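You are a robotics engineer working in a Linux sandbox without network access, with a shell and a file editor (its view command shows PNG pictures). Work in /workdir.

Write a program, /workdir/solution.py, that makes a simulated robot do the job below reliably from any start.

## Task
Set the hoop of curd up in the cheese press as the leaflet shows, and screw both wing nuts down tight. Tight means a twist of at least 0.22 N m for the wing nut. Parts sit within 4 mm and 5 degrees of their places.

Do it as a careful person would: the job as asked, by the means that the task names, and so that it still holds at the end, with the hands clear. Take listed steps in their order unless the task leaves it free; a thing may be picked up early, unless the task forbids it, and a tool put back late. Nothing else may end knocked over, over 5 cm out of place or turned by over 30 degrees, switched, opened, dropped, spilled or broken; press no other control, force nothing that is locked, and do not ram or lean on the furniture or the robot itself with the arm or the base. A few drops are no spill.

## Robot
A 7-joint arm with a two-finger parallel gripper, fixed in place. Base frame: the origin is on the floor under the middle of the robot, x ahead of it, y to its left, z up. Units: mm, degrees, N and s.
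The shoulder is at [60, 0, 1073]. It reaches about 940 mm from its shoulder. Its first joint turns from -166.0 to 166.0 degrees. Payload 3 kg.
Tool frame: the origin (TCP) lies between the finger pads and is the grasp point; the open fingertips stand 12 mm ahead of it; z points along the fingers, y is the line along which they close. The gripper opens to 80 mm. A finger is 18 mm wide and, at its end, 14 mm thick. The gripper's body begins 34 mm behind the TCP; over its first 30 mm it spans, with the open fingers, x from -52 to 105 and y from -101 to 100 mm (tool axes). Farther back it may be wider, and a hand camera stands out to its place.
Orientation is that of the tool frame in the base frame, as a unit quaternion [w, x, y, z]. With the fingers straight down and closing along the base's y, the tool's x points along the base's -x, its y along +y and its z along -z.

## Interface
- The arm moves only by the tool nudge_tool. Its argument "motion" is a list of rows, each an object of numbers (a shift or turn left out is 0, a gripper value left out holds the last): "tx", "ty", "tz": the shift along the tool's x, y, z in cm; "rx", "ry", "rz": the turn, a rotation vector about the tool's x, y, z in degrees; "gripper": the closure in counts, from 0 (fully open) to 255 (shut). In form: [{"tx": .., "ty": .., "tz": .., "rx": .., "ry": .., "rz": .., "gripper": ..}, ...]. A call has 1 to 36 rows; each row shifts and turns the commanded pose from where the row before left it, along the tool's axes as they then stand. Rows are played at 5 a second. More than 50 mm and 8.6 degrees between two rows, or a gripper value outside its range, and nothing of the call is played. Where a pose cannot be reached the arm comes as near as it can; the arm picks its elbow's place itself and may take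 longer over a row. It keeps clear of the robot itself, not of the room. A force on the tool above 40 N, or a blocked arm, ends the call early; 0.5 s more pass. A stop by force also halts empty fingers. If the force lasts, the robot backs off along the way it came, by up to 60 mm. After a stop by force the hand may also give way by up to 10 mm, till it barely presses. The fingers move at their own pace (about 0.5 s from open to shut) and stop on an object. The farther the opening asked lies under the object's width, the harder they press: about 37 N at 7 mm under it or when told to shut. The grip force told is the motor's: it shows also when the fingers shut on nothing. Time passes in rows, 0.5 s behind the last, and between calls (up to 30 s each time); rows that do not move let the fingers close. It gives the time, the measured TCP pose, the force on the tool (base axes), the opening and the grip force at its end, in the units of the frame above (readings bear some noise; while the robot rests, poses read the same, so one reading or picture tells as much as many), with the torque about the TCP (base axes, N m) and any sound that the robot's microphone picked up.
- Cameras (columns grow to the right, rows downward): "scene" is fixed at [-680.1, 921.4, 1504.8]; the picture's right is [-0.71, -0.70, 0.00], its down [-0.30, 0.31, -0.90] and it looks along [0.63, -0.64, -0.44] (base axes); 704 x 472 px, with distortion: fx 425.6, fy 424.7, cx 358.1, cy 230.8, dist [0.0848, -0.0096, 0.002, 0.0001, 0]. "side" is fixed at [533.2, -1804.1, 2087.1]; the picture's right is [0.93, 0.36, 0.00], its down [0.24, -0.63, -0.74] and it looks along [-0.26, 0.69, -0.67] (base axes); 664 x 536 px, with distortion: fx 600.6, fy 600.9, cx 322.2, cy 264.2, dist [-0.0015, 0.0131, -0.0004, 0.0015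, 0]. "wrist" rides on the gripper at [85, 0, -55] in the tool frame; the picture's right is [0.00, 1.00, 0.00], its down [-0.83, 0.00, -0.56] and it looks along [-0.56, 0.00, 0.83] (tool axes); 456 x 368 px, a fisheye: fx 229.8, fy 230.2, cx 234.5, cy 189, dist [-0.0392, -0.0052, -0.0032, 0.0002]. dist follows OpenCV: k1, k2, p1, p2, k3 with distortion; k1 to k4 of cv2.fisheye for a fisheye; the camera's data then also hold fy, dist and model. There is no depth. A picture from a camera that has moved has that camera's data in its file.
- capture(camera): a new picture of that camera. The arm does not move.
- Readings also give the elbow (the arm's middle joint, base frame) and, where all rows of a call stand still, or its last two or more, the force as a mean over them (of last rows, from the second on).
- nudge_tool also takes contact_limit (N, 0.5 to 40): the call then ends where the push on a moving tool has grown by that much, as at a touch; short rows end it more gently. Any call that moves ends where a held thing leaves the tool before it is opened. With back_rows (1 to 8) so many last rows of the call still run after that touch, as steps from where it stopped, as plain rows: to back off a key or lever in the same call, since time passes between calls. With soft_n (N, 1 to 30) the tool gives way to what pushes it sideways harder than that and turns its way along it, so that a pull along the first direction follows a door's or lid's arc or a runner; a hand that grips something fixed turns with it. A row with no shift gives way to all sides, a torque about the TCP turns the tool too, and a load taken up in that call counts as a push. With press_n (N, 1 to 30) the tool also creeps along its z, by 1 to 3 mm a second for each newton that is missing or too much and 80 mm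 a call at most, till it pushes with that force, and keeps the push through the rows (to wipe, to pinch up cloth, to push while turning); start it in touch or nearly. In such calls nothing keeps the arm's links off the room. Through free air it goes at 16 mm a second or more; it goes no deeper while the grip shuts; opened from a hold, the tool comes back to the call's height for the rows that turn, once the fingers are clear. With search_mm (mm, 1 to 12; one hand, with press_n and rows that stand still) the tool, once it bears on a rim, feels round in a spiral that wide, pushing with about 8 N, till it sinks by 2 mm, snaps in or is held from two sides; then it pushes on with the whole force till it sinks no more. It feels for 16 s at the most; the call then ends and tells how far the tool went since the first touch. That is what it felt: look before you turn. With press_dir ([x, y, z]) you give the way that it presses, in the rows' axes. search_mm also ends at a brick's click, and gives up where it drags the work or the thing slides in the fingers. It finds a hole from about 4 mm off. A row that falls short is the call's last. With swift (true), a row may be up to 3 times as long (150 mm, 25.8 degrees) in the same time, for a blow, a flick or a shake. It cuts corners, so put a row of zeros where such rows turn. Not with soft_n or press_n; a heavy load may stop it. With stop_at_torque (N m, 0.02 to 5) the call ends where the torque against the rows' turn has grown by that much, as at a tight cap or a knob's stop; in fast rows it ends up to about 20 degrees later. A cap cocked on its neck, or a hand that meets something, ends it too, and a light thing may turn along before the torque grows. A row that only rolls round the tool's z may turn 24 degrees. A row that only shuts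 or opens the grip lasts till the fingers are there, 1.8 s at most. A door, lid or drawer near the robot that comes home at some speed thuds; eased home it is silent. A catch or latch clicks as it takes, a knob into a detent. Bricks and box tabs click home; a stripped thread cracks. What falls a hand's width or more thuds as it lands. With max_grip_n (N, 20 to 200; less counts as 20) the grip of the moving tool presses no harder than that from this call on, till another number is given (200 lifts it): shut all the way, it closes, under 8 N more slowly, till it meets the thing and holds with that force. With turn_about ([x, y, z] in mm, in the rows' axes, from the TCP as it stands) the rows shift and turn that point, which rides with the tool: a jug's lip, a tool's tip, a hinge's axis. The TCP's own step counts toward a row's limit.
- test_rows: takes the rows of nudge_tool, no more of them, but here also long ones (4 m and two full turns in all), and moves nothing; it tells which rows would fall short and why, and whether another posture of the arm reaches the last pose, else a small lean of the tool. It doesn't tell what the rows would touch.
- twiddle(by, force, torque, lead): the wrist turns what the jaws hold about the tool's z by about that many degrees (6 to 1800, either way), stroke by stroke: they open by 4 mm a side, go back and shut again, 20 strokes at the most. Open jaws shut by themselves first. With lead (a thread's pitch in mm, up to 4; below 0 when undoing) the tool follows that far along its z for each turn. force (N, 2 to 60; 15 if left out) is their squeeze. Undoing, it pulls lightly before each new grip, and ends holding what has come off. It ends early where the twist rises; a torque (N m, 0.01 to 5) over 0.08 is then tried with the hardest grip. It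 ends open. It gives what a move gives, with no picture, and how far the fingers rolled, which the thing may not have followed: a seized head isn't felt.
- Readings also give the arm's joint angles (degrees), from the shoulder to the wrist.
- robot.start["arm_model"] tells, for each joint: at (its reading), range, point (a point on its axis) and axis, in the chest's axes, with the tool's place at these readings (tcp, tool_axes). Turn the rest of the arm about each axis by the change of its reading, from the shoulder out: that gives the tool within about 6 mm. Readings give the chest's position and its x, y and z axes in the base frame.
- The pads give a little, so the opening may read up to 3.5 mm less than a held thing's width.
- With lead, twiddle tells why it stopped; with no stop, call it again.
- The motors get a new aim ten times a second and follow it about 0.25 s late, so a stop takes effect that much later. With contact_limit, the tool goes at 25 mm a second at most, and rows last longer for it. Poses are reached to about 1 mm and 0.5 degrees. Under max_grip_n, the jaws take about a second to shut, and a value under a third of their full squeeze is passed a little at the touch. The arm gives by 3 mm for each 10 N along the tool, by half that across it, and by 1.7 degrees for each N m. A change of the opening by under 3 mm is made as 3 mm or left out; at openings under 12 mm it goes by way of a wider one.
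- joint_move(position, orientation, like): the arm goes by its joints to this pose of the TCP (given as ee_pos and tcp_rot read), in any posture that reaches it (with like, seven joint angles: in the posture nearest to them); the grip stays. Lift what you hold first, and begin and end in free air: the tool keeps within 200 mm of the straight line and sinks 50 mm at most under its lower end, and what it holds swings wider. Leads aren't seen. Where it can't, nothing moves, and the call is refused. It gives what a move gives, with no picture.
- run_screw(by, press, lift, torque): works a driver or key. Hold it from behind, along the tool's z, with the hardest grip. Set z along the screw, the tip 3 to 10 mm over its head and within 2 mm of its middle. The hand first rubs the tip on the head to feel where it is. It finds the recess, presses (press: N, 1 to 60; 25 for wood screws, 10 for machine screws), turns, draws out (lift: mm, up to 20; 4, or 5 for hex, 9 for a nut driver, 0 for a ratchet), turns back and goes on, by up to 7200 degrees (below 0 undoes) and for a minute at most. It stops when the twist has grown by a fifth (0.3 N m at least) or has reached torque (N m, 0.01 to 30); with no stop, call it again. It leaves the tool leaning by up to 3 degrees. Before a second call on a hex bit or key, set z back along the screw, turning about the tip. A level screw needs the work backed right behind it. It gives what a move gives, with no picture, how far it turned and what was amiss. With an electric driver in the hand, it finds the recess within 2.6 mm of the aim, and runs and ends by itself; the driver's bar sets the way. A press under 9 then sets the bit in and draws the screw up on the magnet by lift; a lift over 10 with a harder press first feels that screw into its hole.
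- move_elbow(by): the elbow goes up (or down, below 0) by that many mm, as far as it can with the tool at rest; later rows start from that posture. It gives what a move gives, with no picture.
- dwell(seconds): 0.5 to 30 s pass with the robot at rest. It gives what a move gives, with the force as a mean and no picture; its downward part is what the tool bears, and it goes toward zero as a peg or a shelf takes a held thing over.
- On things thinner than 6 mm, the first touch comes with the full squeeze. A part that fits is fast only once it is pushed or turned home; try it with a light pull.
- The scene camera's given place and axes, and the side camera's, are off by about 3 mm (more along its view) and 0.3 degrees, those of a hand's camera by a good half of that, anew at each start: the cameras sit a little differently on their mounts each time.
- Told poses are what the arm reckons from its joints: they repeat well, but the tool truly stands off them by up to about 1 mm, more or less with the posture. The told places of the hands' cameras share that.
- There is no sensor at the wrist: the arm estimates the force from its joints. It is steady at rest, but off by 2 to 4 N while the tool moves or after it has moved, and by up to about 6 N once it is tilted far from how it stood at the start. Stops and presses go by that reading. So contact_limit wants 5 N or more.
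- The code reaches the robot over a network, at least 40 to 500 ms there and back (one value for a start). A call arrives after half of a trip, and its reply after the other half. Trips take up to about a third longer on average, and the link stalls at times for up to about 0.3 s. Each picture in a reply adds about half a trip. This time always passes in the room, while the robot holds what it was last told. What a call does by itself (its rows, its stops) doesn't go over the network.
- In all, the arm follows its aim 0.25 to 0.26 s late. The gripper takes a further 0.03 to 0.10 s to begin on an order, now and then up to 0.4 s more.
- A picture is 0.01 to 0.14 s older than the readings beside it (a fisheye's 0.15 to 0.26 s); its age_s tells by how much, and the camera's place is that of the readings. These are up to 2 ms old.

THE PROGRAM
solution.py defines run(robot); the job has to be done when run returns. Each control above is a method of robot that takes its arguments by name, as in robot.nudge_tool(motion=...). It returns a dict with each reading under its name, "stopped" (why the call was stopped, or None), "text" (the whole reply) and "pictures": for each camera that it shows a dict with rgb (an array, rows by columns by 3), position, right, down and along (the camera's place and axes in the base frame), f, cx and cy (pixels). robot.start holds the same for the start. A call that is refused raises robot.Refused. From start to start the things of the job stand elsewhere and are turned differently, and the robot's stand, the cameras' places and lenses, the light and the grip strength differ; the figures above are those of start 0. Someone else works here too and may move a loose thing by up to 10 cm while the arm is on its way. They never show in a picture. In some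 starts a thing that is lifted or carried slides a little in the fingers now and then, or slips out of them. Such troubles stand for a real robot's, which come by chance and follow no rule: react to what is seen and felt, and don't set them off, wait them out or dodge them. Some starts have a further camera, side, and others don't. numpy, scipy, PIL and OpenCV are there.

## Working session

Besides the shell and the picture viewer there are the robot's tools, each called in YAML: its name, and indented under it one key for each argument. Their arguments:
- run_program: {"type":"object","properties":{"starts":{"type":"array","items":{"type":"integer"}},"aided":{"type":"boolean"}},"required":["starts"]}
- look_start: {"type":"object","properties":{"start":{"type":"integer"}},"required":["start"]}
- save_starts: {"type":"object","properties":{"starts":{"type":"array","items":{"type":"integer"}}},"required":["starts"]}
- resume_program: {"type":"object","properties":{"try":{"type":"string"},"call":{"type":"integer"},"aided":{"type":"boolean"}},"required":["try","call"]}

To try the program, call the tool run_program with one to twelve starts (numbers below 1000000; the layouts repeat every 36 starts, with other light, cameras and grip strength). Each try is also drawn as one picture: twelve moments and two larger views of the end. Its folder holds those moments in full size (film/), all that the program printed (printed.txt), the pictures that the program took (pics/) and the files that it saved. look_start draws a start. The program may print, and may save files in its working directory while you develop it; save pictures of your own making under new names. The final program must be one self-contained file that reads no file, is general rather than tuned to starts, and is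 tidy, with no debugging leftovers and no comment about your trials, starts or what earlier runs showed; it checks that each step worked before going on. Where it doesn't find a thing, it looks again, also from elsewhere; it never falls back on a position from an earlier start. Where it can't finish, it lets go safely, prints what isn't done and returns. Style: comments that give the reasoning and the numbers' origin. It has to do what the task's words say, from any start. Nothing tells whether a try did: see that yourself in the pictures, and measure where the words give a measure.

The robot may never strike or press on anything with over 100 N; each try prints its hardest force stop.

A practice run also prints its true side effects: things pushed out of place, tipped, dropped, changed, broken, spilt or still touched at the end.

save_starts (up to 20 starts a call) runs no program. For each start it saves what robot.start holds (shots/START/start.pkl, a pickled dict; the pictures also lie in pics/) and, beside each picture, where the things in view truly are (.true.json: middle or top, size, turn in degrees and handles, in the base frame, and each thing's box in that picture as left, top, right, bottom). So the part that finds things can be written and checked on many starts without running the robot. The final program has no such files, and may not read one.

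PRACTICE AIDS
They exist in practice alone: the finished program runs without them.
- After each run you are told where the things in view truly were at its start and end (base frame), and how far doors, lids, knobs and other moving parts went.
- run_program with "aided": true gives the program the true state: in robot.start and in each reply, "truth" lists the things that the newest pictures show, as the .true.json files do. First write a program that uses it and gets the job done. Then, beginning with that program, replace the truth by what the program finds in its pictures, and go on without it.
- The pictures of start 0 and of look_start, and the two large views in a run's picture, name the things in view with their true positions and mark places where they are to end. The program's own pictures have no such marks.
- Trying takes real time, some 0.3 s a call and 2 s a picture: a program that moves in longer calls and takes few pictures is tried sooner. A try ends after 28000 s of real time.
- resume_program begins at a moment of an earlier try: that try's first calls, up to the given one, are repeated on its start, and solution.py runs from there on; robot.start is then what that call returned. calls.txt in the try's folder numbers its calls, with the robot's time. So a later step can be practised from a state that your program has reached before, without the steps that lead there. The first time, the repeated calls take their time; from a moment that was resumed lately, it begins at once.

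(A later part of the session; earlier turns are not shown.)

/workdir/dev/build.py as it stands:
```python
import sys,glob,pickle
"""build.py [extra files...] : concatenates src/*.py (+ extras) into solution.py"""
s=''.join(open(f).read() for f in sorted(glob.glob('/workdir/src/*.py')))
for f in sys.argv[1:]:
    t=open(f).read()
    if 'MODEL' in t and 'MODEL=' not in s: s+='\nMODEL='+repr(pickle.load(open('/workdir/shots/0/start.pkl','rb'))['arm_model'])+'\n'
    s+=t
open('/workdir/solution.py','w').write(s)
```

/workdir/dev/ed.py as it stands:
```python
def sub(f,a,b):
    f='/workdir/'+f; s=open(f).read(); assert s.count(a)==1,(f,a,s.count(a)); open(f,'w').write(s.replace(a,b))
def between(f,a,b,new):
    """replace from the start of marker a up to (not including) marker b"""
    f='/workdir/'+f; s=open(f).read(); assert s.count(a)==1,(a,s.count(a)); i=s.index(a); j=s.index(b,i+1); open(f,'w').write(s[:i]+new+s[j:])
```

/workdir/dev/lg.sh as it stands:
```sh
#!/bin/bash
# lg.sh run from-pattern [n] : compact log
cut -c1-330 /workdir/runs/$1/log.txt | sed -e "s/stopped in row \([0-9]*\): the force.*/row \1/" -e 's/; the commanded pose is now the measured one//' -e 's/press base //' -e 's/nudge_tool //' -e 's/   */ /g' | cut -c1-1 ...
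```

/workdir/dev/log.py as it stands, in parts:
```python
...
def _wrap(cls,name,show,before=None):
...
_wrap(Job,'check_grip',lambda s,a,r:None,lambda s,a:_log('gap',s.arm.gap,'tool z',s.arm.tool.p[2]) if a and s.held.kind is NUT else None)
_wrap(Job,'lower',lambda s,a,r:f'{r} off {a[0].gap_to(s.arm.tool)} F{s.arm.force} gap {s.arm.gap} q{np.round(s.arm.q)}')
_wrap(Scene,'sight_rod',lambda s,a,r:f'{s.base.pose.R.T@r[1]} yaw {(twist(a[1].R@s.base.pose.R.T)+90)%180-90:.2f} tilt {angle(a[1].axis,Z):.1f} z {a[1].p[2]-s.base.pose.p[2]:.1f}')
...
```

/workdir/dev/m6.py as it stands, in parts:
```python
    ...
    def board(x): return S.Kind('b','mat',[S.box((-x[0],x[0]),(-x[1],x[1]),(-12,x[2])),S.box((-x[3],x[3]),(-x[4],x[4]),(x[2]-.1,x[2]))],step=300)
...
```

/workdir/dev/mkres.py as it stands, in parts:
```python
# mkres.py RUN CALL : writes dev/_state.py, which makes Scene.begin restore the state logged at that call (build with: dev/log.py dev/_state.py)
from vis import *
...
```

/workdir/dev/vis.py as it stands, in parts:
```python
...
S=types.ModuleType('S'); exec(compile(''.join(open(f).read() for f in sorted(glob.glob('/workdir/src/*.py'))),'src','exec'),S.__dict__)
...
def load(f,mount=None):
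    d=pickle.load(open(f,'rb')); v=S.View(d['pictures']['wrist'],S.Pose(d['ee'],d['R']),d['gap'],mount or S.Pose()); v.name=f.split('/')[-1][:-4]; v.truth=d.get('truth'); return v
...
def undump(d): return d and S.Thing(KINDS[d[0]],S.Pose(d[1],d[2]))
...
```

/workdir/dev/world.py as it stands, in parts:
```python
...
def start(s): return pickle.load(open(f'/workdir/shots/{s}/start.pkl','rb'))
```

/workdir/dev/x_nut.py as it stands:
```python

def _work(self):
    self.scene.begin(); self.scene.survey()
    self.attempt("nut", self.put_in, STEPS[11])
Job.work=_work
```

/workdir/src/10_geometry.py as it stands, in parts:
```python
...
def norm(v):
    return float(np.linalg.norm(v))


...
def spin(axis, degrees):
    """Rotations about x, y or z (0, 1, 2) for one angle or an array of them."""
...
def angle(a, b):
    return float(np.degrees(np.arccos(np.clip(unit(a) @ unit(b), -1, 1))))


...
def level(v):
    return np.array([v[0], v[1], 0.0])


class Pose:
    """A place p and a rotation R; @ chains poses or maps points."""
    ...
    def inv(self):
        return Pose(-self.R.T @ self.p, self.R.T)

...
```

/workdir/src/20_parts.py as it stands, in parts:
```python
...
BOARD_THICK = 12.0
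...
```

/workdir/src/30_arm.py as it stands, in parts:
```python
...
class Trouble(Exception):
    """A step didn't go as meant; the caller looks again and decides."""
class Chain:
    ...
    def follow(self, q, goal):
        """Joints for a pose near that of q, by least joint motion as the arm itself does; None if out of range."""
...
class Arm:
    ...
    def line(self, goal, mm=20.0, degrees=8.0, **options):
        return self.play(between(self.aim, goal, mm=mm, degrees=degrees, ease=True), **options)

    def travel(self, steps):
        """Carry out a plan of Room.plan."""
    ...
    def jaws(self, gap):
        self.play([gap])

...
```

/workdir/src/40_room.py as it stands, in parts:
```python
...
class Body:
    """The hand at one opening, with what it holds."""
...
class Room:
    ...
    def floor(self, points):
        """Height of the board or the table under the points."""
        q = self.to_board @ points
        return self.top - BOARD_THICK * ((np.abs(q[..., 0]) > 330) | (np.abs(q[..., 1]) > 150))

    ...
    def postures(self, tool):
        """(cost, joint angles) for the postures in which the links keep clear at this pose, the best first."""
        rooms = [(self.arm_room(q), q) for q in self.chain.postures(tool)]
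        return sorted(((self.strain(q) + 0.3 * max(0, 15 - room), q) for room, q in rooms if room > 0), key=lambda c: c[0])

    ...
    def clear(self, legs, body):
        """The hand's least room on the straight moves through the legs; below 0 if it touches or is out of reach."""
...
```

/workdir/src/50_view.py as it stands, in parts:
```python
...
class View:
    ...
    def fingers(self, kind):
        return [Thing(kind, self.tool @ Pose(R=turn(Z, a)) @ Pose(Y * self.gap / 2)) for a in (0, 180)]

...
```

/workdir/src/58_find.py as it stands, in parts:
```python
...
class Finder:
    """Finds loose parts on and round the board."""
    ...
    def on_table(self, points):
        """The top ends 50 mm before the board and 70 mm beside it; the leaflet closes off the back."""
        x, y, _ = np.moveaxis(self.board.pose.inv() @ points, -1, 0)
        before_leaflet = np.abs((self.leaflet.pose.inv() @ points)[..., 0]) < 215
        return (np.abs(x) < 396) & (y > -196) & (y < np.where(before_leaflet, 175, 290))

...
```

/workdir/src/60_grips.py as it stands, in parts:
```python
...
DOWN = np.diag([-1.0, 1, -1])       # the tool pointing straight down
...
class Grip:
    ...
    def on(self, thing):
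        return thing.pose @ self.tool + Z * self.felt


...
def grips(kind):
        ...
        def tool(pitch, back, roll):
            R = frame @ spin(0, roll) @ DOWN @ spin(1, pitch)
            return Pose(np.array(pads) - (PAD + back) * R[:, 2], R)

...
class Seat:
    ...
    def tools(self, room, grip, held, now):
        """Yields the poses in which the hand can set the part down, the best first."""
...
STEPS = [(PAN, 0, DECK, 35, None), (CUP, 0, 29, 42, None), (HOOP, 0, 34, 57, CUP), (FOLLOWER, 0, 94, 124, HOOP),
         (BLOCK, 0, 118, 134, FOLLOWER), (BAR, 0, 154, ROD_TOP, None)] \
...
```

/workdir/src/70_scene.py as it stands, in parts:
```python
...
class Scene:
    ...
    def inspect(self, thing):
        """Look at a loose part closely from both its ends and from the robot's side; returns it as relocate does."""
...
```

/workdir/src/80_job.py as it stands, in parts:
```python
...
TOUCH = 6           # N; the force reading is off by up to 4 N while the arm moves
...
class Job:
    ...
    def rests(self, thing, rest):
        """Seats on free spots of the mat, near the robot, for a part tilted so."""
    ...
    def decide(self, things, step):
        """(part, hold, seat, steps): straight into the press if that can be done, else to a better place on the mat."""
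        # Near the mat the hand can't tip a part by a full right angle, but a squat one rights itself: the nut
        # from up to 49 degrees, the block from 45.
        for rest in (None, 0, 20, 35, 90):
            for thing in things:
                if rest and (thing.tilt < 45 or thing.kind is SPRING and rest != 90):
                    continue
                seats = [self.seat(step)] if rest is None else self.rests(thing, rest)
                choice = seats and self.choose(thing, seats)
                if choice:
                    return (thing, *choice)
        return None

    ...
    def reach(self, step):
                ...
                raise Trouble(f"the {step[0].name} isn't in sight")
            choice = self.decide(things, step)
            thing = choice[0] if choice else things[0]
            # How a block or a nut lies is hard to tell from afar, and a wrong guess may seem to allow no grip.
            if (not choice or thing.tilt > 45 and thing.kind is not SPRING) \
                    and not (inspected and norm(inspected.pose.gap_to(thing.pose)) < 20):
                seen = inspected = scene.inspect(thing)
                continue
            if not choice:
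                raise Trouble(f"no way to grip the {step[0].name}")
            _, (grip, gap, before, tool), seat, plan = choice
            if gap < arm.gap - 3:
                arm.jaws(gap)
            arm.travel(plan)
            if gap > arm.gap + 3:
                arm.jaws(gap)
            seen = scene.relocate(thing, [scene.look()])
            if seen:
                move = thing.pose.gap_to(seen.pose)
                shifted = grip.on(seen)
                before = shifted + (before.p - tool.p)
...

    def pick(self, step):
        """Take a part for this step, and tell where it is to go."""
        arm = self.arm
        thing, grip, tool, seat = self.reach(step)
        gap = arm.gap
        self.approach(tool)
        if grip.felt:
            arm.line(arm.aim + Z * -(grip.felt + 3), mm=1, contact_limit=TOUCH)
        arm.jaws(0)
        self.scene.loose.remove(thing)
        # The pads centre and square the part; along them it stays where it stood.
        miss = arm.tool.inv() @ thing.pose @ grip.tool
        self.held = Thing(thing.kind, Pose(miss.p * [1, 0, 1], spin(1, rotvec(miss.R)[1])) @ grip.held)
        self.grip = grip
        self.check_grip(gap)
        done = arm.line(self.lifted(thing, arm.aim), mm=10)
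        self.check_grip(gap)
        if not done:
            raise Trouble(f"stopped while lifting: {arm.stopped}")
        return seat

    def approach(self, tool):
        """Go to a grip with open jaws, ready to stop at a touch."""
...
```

```bash
cd /workdir/dev; export OMP_NUM_THREADS=1 OPENBLAS_NUM_THREADS=1; cat > off.py <<'E'
# offline Job at a logged look: job(run, call)
from vis import *
def job(run,n,leaflet=None):
    d=pickle.load(open(f'/workdir/runs/{run}/L{n:04d}.pkl','rb')); st=d['state']
    j=S.Job(types.SimpleNamespace(start=world.start(0))); sc=j.scene; a=j.arm
    sc.board,sc.base=undump(st['board']),undump(st['base']); sc.stack=[undump(t) for t in st['stack']]; sc.loose=[undump(t) for t in st['loose']]
    sc.finder=S.Finder.__new__(S.Finder); sc.finder.board=sc.board; sc.finder.phantoms=[]; sc.finder.leaflet=undump(st['leaflet'])
    a.tool=a.aim=S.Pose(d['ee'],d['R']); a.q=d['q']; a.gap=d['gap']; j.held=undump(d['held'])
    return j
E
cat > t18.py <<'E'
from off import *
j=job('029_start96',28); sc=j.scene; t=sc.loose[0]; B=sc.board.pose.inv(); print(B@t.middle,B.R@t.pose.axis,t.tilt)
room=sc.room()
for g in S.grips(S.NUT):
    T=g.on(t)
    if g.felt and T.R[2,2]<-.9 and abs(T.R[2,1])<.36:
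        print(round(S.angle(g.tool.axis,-S.Z)),B.R@T.axis,B.R@T.R[:,0],'tip',(B@T@(0,0,12))[2].round(1),[round(room.clear([T,T+S.Z*55],S.Body(46+e)),1) for e in(17,9)],len(room.postures(T)),[any(any(s.tools(sc.room(t),g,g.held,T)) for s in j.rests(t,r)) for r in(35,90)])
E
ls ../runs/029_start96/L* | head -8; python3 t18.py
```

```text
../runs/029_start96/L0003.pkl
../runs/029_start96/L0007.pkl
../runs/029_start96/L0011.pkl
../runs/029_start96/L0015.pkl
../runs/029_start96/L0019.pkl
../runs/029_start96/L0023.pkl
../runs/029_start96/L0028.pkl
../runs/029_start96/L0032.pkl
[344.49 -74.87  -3.13] [ 0.66 -0.48 -0.58] 125.14933410901251
125 [-0.1  -0.16 -0.98] [-0.88  0.47  0.01] tip -8.4 [np.float64(-5.7), np.float64(-4.9)] 11 [False, False]
125 [ 0.01  0.02 -1.  ] [-0.8  0.6  0. ] tip -8.5 [np.float64(-10.2), np.float64(-10.1)] 11 [False, False]
125 [ 0.15  0.18 -0.97] [-0.7   0.71  0.02] tip -8.4 [np.float64(-20.0), np.float64(-19.0)] 11 [False, False]
125 [-0.1  -0.16 -0.98] [ 0.88 -0.47 -0.01] tip -8.4 [np.float64(-5.7), np.float64(-4.9)] 11 [False, False]
125 [ 0.01  0.02 -1.  ] [ 0.8 -0.6 -0. ] tip -8.5 [np.float64(-10.2), np.float64(-10.1)] 12 [False, False]
125 [ 0.15  0.18 -0.97] [ 0.7  -0.71 -0.02] tip -8.4 [np.float64(-20.0), np.float64(-19.0)] 15 [False, False]
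115 [-0.25 -0.07 -0.96] [-0.85  0.49  0.19] tip -6.9 [np.float64(-5.7), np.float64(-5.0)] 10 [False, False]
115 [-0.13  0.13 -0.98] [-0.79  0.59  0.18] tip -6.9 [np.float64(-10.3), np.float64(-6.9)] 12 [False, True]
115 [ 0.03  0.3  -0.95] [-0.72  0.67  0.19] tip -6.8 [np.float64(-20.1), np.float64(-19.1)] 12 [False, False]
115 [-0.25 -0.07 -0.96] [ 0.85 -0.49 -0.19] tip -6.9 [np.float64(-5.7), np.float64(-5.0)] 10 [False, False]
115 [-0.13  0.13 -0.98] [ 0.79 -0.59 -0.18] tip -6.9 [np.float64(-10.3), np.float64(-6.9)] 12 [False, True]
115 [ 0.03  0.3  -0.95] [ 0.72 -0.67 -0.19] tip -6.8 [np.float64(-20.1), np.float64(-19.1)] 14 [False, False]
```

```bash
cd /workdir/dev; export OMP_NUM_THREADS=1 OPENBLAS_NUM_THREADS=1; python3 - <<'E'
from ed import *
sub('src/80_job.py','for rest in (None, 0, 20, 35, 90):','for rest in (None, 0, 20, 35, 90, 75):')
sub('src/80_job.py','''            if not choice:
                raise Trouble(f"no way to grip the {step[0].name}")
''','''            if not choice:
                self.shove(thing)
                seen = inspected = scene.inspect(thing)
                continue
''')
sub('src/80_job.py','''    def pick(self, step):''','''    def shove(self, thing):
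        """Push a part that can't be gripped where it lies a little way into the open, with the shut fingers."""
        arm, scene, body, ways = self.arm, self.scene, Body(0), []
        room, rest, skin = scene.room(), scene.room(thing), thing.pose @ thing.kind.skin
        for degrees, length in itertools.product(range(0, 360, 15), (20, 40)):
            way = spin(2, degrees) @ X
            there = skin + way * length
            free = [rest.tree.query(skin + way * d)[0].min() for d in np.linspace(0, length, 5)]
            if scene.finder.on_table(there).all() and np.ptp(rest.floor(np.vstack([skin, there]))) < 1 \\
                    and min(free) > min(3, free[0] - 1):
                ways.append((0.05 * norm(thing.middle + way * length - arm.chain.shoulder) - min(free[-1], 30), degrees, length))
        for _, degrees, length in sorted(ways):
            way = spin(2, degrees) @ X
            behind = level(thing.middle) + way * (((skin - thing.middle) @ way).min() - 14)     # a finger is 18 mm wide
            for z, half_turn in itertools.product((rest.top - BOARD_THICK, rest.top), (0, 180)):
                start = Pose(behind + Z * (z + 13.5), spin(2, degrees + half_turn) @ DOWN)
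                over, end = start + Z * 55, start + way * (length + 5)
                if skin[:, 2].max() > z + 5 and room.clear([start, over], body) >= 0 and rest.clear([start, end], body) >= 0:
                    plan = room.plan(arm.q, arm.aim, [over, start, end], body)
                    if plan:
                        arm.jaws(0)
                        arm.travel(plan[0])
                        self.approach(start)
                        arm.line(end, mm=3, contact_limit=TOUCH + 2)
                        thing.pose += way * max(0, (arm.tool.p - start.p) @ way - 5)
                        arm.line(arm.aim + way * -5)
                        arm.line(arm.aim + Z * 55)
                        return
        raise Trouble(f"no way to grip the {thing.kind.name}")

    def pick(self, step):''')
sub('dev/log.py',"_wrap(Job,'lower',","_wrap(Job,'shove',lambda s,a,r:f'to {s.scene.board.pose.inv()@a[0].middle}')\n_wrap(Job,'lower',")
E
cat > t18.py <<'E'
from off import *
j=job('029_start96',28); sc=j.scene; t=sc.loose[0]; B=sc.board.pose.inv(); print(B@t.middle)
a=j.arm
def play(poses,**k):
    for p in poses:
        if isinstance(p,S.Pose): a.q=a.chain.follow(a.q,p); a.aim=a.tool=p
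    return True
a.play=play; t0=time.time(); j.shove(t); print(B@t.middle,time.time()-t0)
c=j.decide([t],S.STEPS[11]); print(c and (S.angle(c[1][0].tool.axis,-S.Z),S.angle(c[2].pose.axis,S.Z)),time.time()-t0)
E
python3 t18.py; cd ..; python3 dev/build.py dev/log.py dev/_state.py dev/x_nut.py
```

```text
[344.49 -74.87  -3.13]Traceback (most recent call last):
  File "/workdir/dev/t18.py", line 8, in <module>
    a.play=play; t0=time.time(); j.shove(t); print(B@t.middle,time.time()-t0)
                                 ~~~~~~~^^^
  File "src", line 1703, in shove
S.Trouble: no way to grip the wing nut
```

```bash
cd /workdir/dev; export OMP_NUM_THREADS=1 OPENBLAS_NUM_THREADS=1; python3 - <<'E'
from ed import *
sub('src/80_job.py','''            if scene.finder.on_table(there).all() and np.ptp(rest.floor(np.vstack([skin, there]))) < 1 \\
''','''            if scene.finder.on_table(there).all() and np.ptp(rest.floor(np.vstack([thing.middle, there]))) < 1 \\
''')
E
python3 t18.py; python3 - <<'E'
from off import *
j=job('029_start96',28); sc=j.scene; t=sc.loose[0]; B=sc.board.pose.inv(); k=B@(t.pose@t.kind.skin); print(k.min(0),k.max(0))
E
```

```text
[344.49 -74.87  -3.13]
[ 372.82 -103.1    -3.14] 0.0686640739440918
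(114.99999999994657, 89.98882793121525) 0.5745871067047119
[329.32 -97.81 -11.97] [364.82 -57.26  11.74]
```

```bash
cd /workdir; python3 dev/build.py dev/log.py dev/_state.py dev/x_nut.py
```

```text
(no output)
```

resume_program:
  try: "027_start96"
  call: 368
  aided: true

```text
start 96: the program ran to its end; ended at 793 s after 114 calls; force stops 0; side effects: none; picture: runs/030_start96/film.png
truly, at the start (base frame, mm): press base middle [660.0, -125.0, 862.0], turned -90.0 degrees; drip pan middle [695.0, 55.0, 760.0], turned -90.0 degrees; drain cup middle [555.0, 35.0, 766.0], turned -90.0 degrees; cheese hoop middle [573.0, 182.0, 797.0], turned -168.0 degrees; follower disc middle [739.0, -424.0, 772.0], turned 57.0 degrees; pusher block middle [614.0, -425.0, 770.0], turned 173.0 degrees; cross bar middle [520.0, -165.0, 761.0], turned -90.0 degrees; press spring middle [475.0, -356.0, 767.0], turned -119.0 degrees; brass collar middle [585.0, -275.0, 768.0], turned -90.0 degrees; press spring middle [748.0, -335.0, 767.0], turned -36.0 degrees; brass collar middle [585.0, -330.0, 768.0], turned -90.0 degrees; wing nut middle [520.0, -325.0, 764.0], turned -90.0 degrees; wing nut middle [555.0, -475.0, 750.0], turned 7.0 degrees
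truly, at the end (base frame, mm): press base middle [660.0, -125.0, 862.0], turned -90.0 degrees; drip pan middle [659.0, -124.0, 785.0], turned 17.0 degrees; drain cup middle [660.0, -125.0, 795.0], turned -91.0 degrees; cheese hoop middle [660.0, -126.0, 831.0], turned -167.0 degrees; follower disc middle [660.0, -125.0, 866.0], turned 27.0 degrees; pusher block middle [660.0, -125.0, 888.0], turned 174.0 degrees; cross bar middle [660.0, -125.0, 915.0], turned -90.0 degrees; press spring middle [660.0, -208.0, 939.0], turned -119.0 degrees; press spring middle [659.0, -44.0, 939.0], turned -19.0 degrees; brass collar middle [660.0, -208.0, 958.0], turned -75.0 degrees; wing nut middle [660.0, -43.0, 974.0], turned 90.0 degrees; wing nut middle [660.0, -207.0, 980.0], turned -124.0 degrees; parts board middle [620.0, -125.0, 755.0], turned -90.0 degrees
```

```bash
cd /workdir; dev/lg.sh $(ls runs | tail -1) '.' 70 | grep -v "^ [a-df-r]" | cut -c1-150
```

```text
[ 11 597.8] sight_press True tilt0.0/0 err[ 1.7 -1.3 -0.4] dyaw-0.1 
[ 11 597.8] survey 
 wing nut tilt122.4/125 err[-1.7 0.8 3.9] cpu3.9
[ 11 597.8] decide None 
[ 23 620.2] relocate wing nut tilt125.3/125 err[-0.5 0.6 0.7] moved 3.5 cpu4.9
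[ 23 620.2] decide None 
[ 31 639.8] shove to [ 372.8 -103.3 -3.1] 
[ 43 660.0] relocate wing nut tilt125.9/125 err[-0.9 0.3 0.9] moved 4.2 
[ 43 660.0] decide wing nut tilt126 at[ 369.8 -100.3 -2.9] lean11 pitch115 cost114.5 gap63 press=False steps1 
[ 47 665.6] relocate wing nut tilt124.3/125 err[-1.4 0.4 0.9] moved 0.6 
[ 51 673.1] {'contact_limit': 6} STOP row 6
[ 52 674.7] gap 45.8 tool z 754.2
[ 53 676.5] gap 45.8 tool z 794.3
[ 53 676.5] pick gap 45.8 F[ 1.7 -1.2 -2.4] cpu7.6
[ 57 689.8] sight_held score 0.59 wing nut tilt89.9/91 err[-0.9 1.2 0.6] slid [ 0.4 -0.5 0.8 -0.6 -0. 0.5] 
[ 58 692.9] lower True off [ 0.1 0.4 0.6 -0.2 -0.1 0.5] F[ 3.3 0.4 -0.3] gap 45.8 q[ -19. 38. 29. 116. -25. 58. -168.] 
[ 61 696.9] decide wing nut tilt90 at[-200.4 -64.9 9.9] lean2 pitch90 cost106.2 gap63 press=False steps1 
[ 73 722.3] relocate wing nut tilt88.9/90 err[-1.3 0.2 -0.1] moved 2.1 
[ 73 722.3] decide wing nut tilt89 at[-202.2 -65.8 10.2] lean1 pitch90 cost106.2 gap63 press=False steps1 
[ 77 732.5] relocate wing nut tilt90.5/90 err[-0.8 -0.3 -0.1] moved 0.7 
[ 80 739.0] {'contact_limit': 6} STOP row 6
[ 81 740.6] gap 44.8 tool z 765.3
[ 82 742.4] gap 44.8 tool z 805.0
[ 82 742.4] pick gap 44.8 F[ 2.7 1.1 -0.6] cpu2.3
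[ 85 746.2] sight_held score 0.60 wing nut tilt34.5/34 err[-0.2 0.1 -0.1] dyaw-0.6 slid [-0.2 0.1 0.3 0.3 0.2 -0.2] 
[ 86 749.4] lower True off [-0.4 -0.2 0.4 -0.3 0.3 0. ] F[ 1.6 -1.2 -0.5] gap 44.8 q[ 5. 52. 11. 88. -20. 96. -5.] 
[ 89 753.4] decide wing nut tilt0 at[-199.8 -65.4 11.6] lean0 pitch0 cost0.0 gap37 press=True steps1 
[ 93 760.7] relocate wing nut tilt0.0/0 err[-0.9 -0.1 -0.6] dyaw-0.2 moved 8.2 
[ 96 766.3] gap 19.3 tool z 765.7
[ 97 768.1] gap 19.3 tool z 806.3
[ 97 768.1] pick gap 19.3 F[ 1.3 -0.9 -1. ] 
[ 100 773.4] sight_held score 0.67 wing nut tilt0.2/0 err[-0.2 0.7 -0.7] dyaw-0.4 slid [-0.1 0.3 0.2 0.1 0. 0.1] 
[ 100 773.4] sight_press True tilt0.0/0 err[-0.3 -0.3 -0.3] dyaw-0.2 
[ 107 781.2] {'contact_limit': 6} STOP row 5
[ 107 781.2] lower True off [ 0. 0.7 0.5 -0.3 -0.2 0.1] F[ 1.4 -1.2 0.3] gap 19.3 q[-15. 20. -5. 106. 2. 54. -35.] 
[ 108 785.4] start_thread T[-0.03, 0.15, -0.01] F[ 1.6 2.9 -1.9] q7 99.2 held [-0.2 0.3 14.2] 
[ 113 790.6] sight_press True tilt0.0/0 err[-1.4 -0. -0.3] dyaw-0.4 
[ 113 790.6] sight_seated score 0.70 wing nut tilt0.9/0 err[-1.4 -0.1 -0.8] dyaw-0.1 in press [-82.2 -0.4 215.8] 
[ 113 790.6] put_in ==== done wing nut cpu12.0
[ 114 793.1] END cpu 16.296660029
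```

```bash
cd /workdir; wc -l src/*.py; ls dev; ls runs | tail -5
```

```text
   207 src/10_geometry.py
    94 src/20_parts.py
   173 src/30_arm.py
   187 src/40_room.py
   202 src/50_view.py
    94 src/55_fit.py
   202 src/58_find.py
   125 src/60_grips.py
   239 src/70_scene.py
   587 src/80_job.py
  2110 total
_a.py
_state.py
build.py
cam.py
drift.py
ed.py
exp1.py
exp2.py
exp3.py
exp4.py
exp5.py
exp6.py
fake.py
feas.py
lg.sh
lib0.py
log.py
m1.py
m2.py
m3.py
m4.py
m5.py
m6.py
m7.py
meas.py
mkres.py
nulls.py
off.py
par0.pkl
par1.pkl
sheet.py
t1.py
t10.py
t11.py
t12.py
t13.py
t14.py
t15.py
t16.py
t17.py
t18.py
t2.py
t3.py
t4.py
t5.py
t6.py
t7.py
t8.py
t9.py
tl.sh
truth.py
vis.py
world.py
x_break.py
x_insp.py
x_nut.py
x_spin.py
027_start93
027_start96
028_start96
029_start96
030_start96
```

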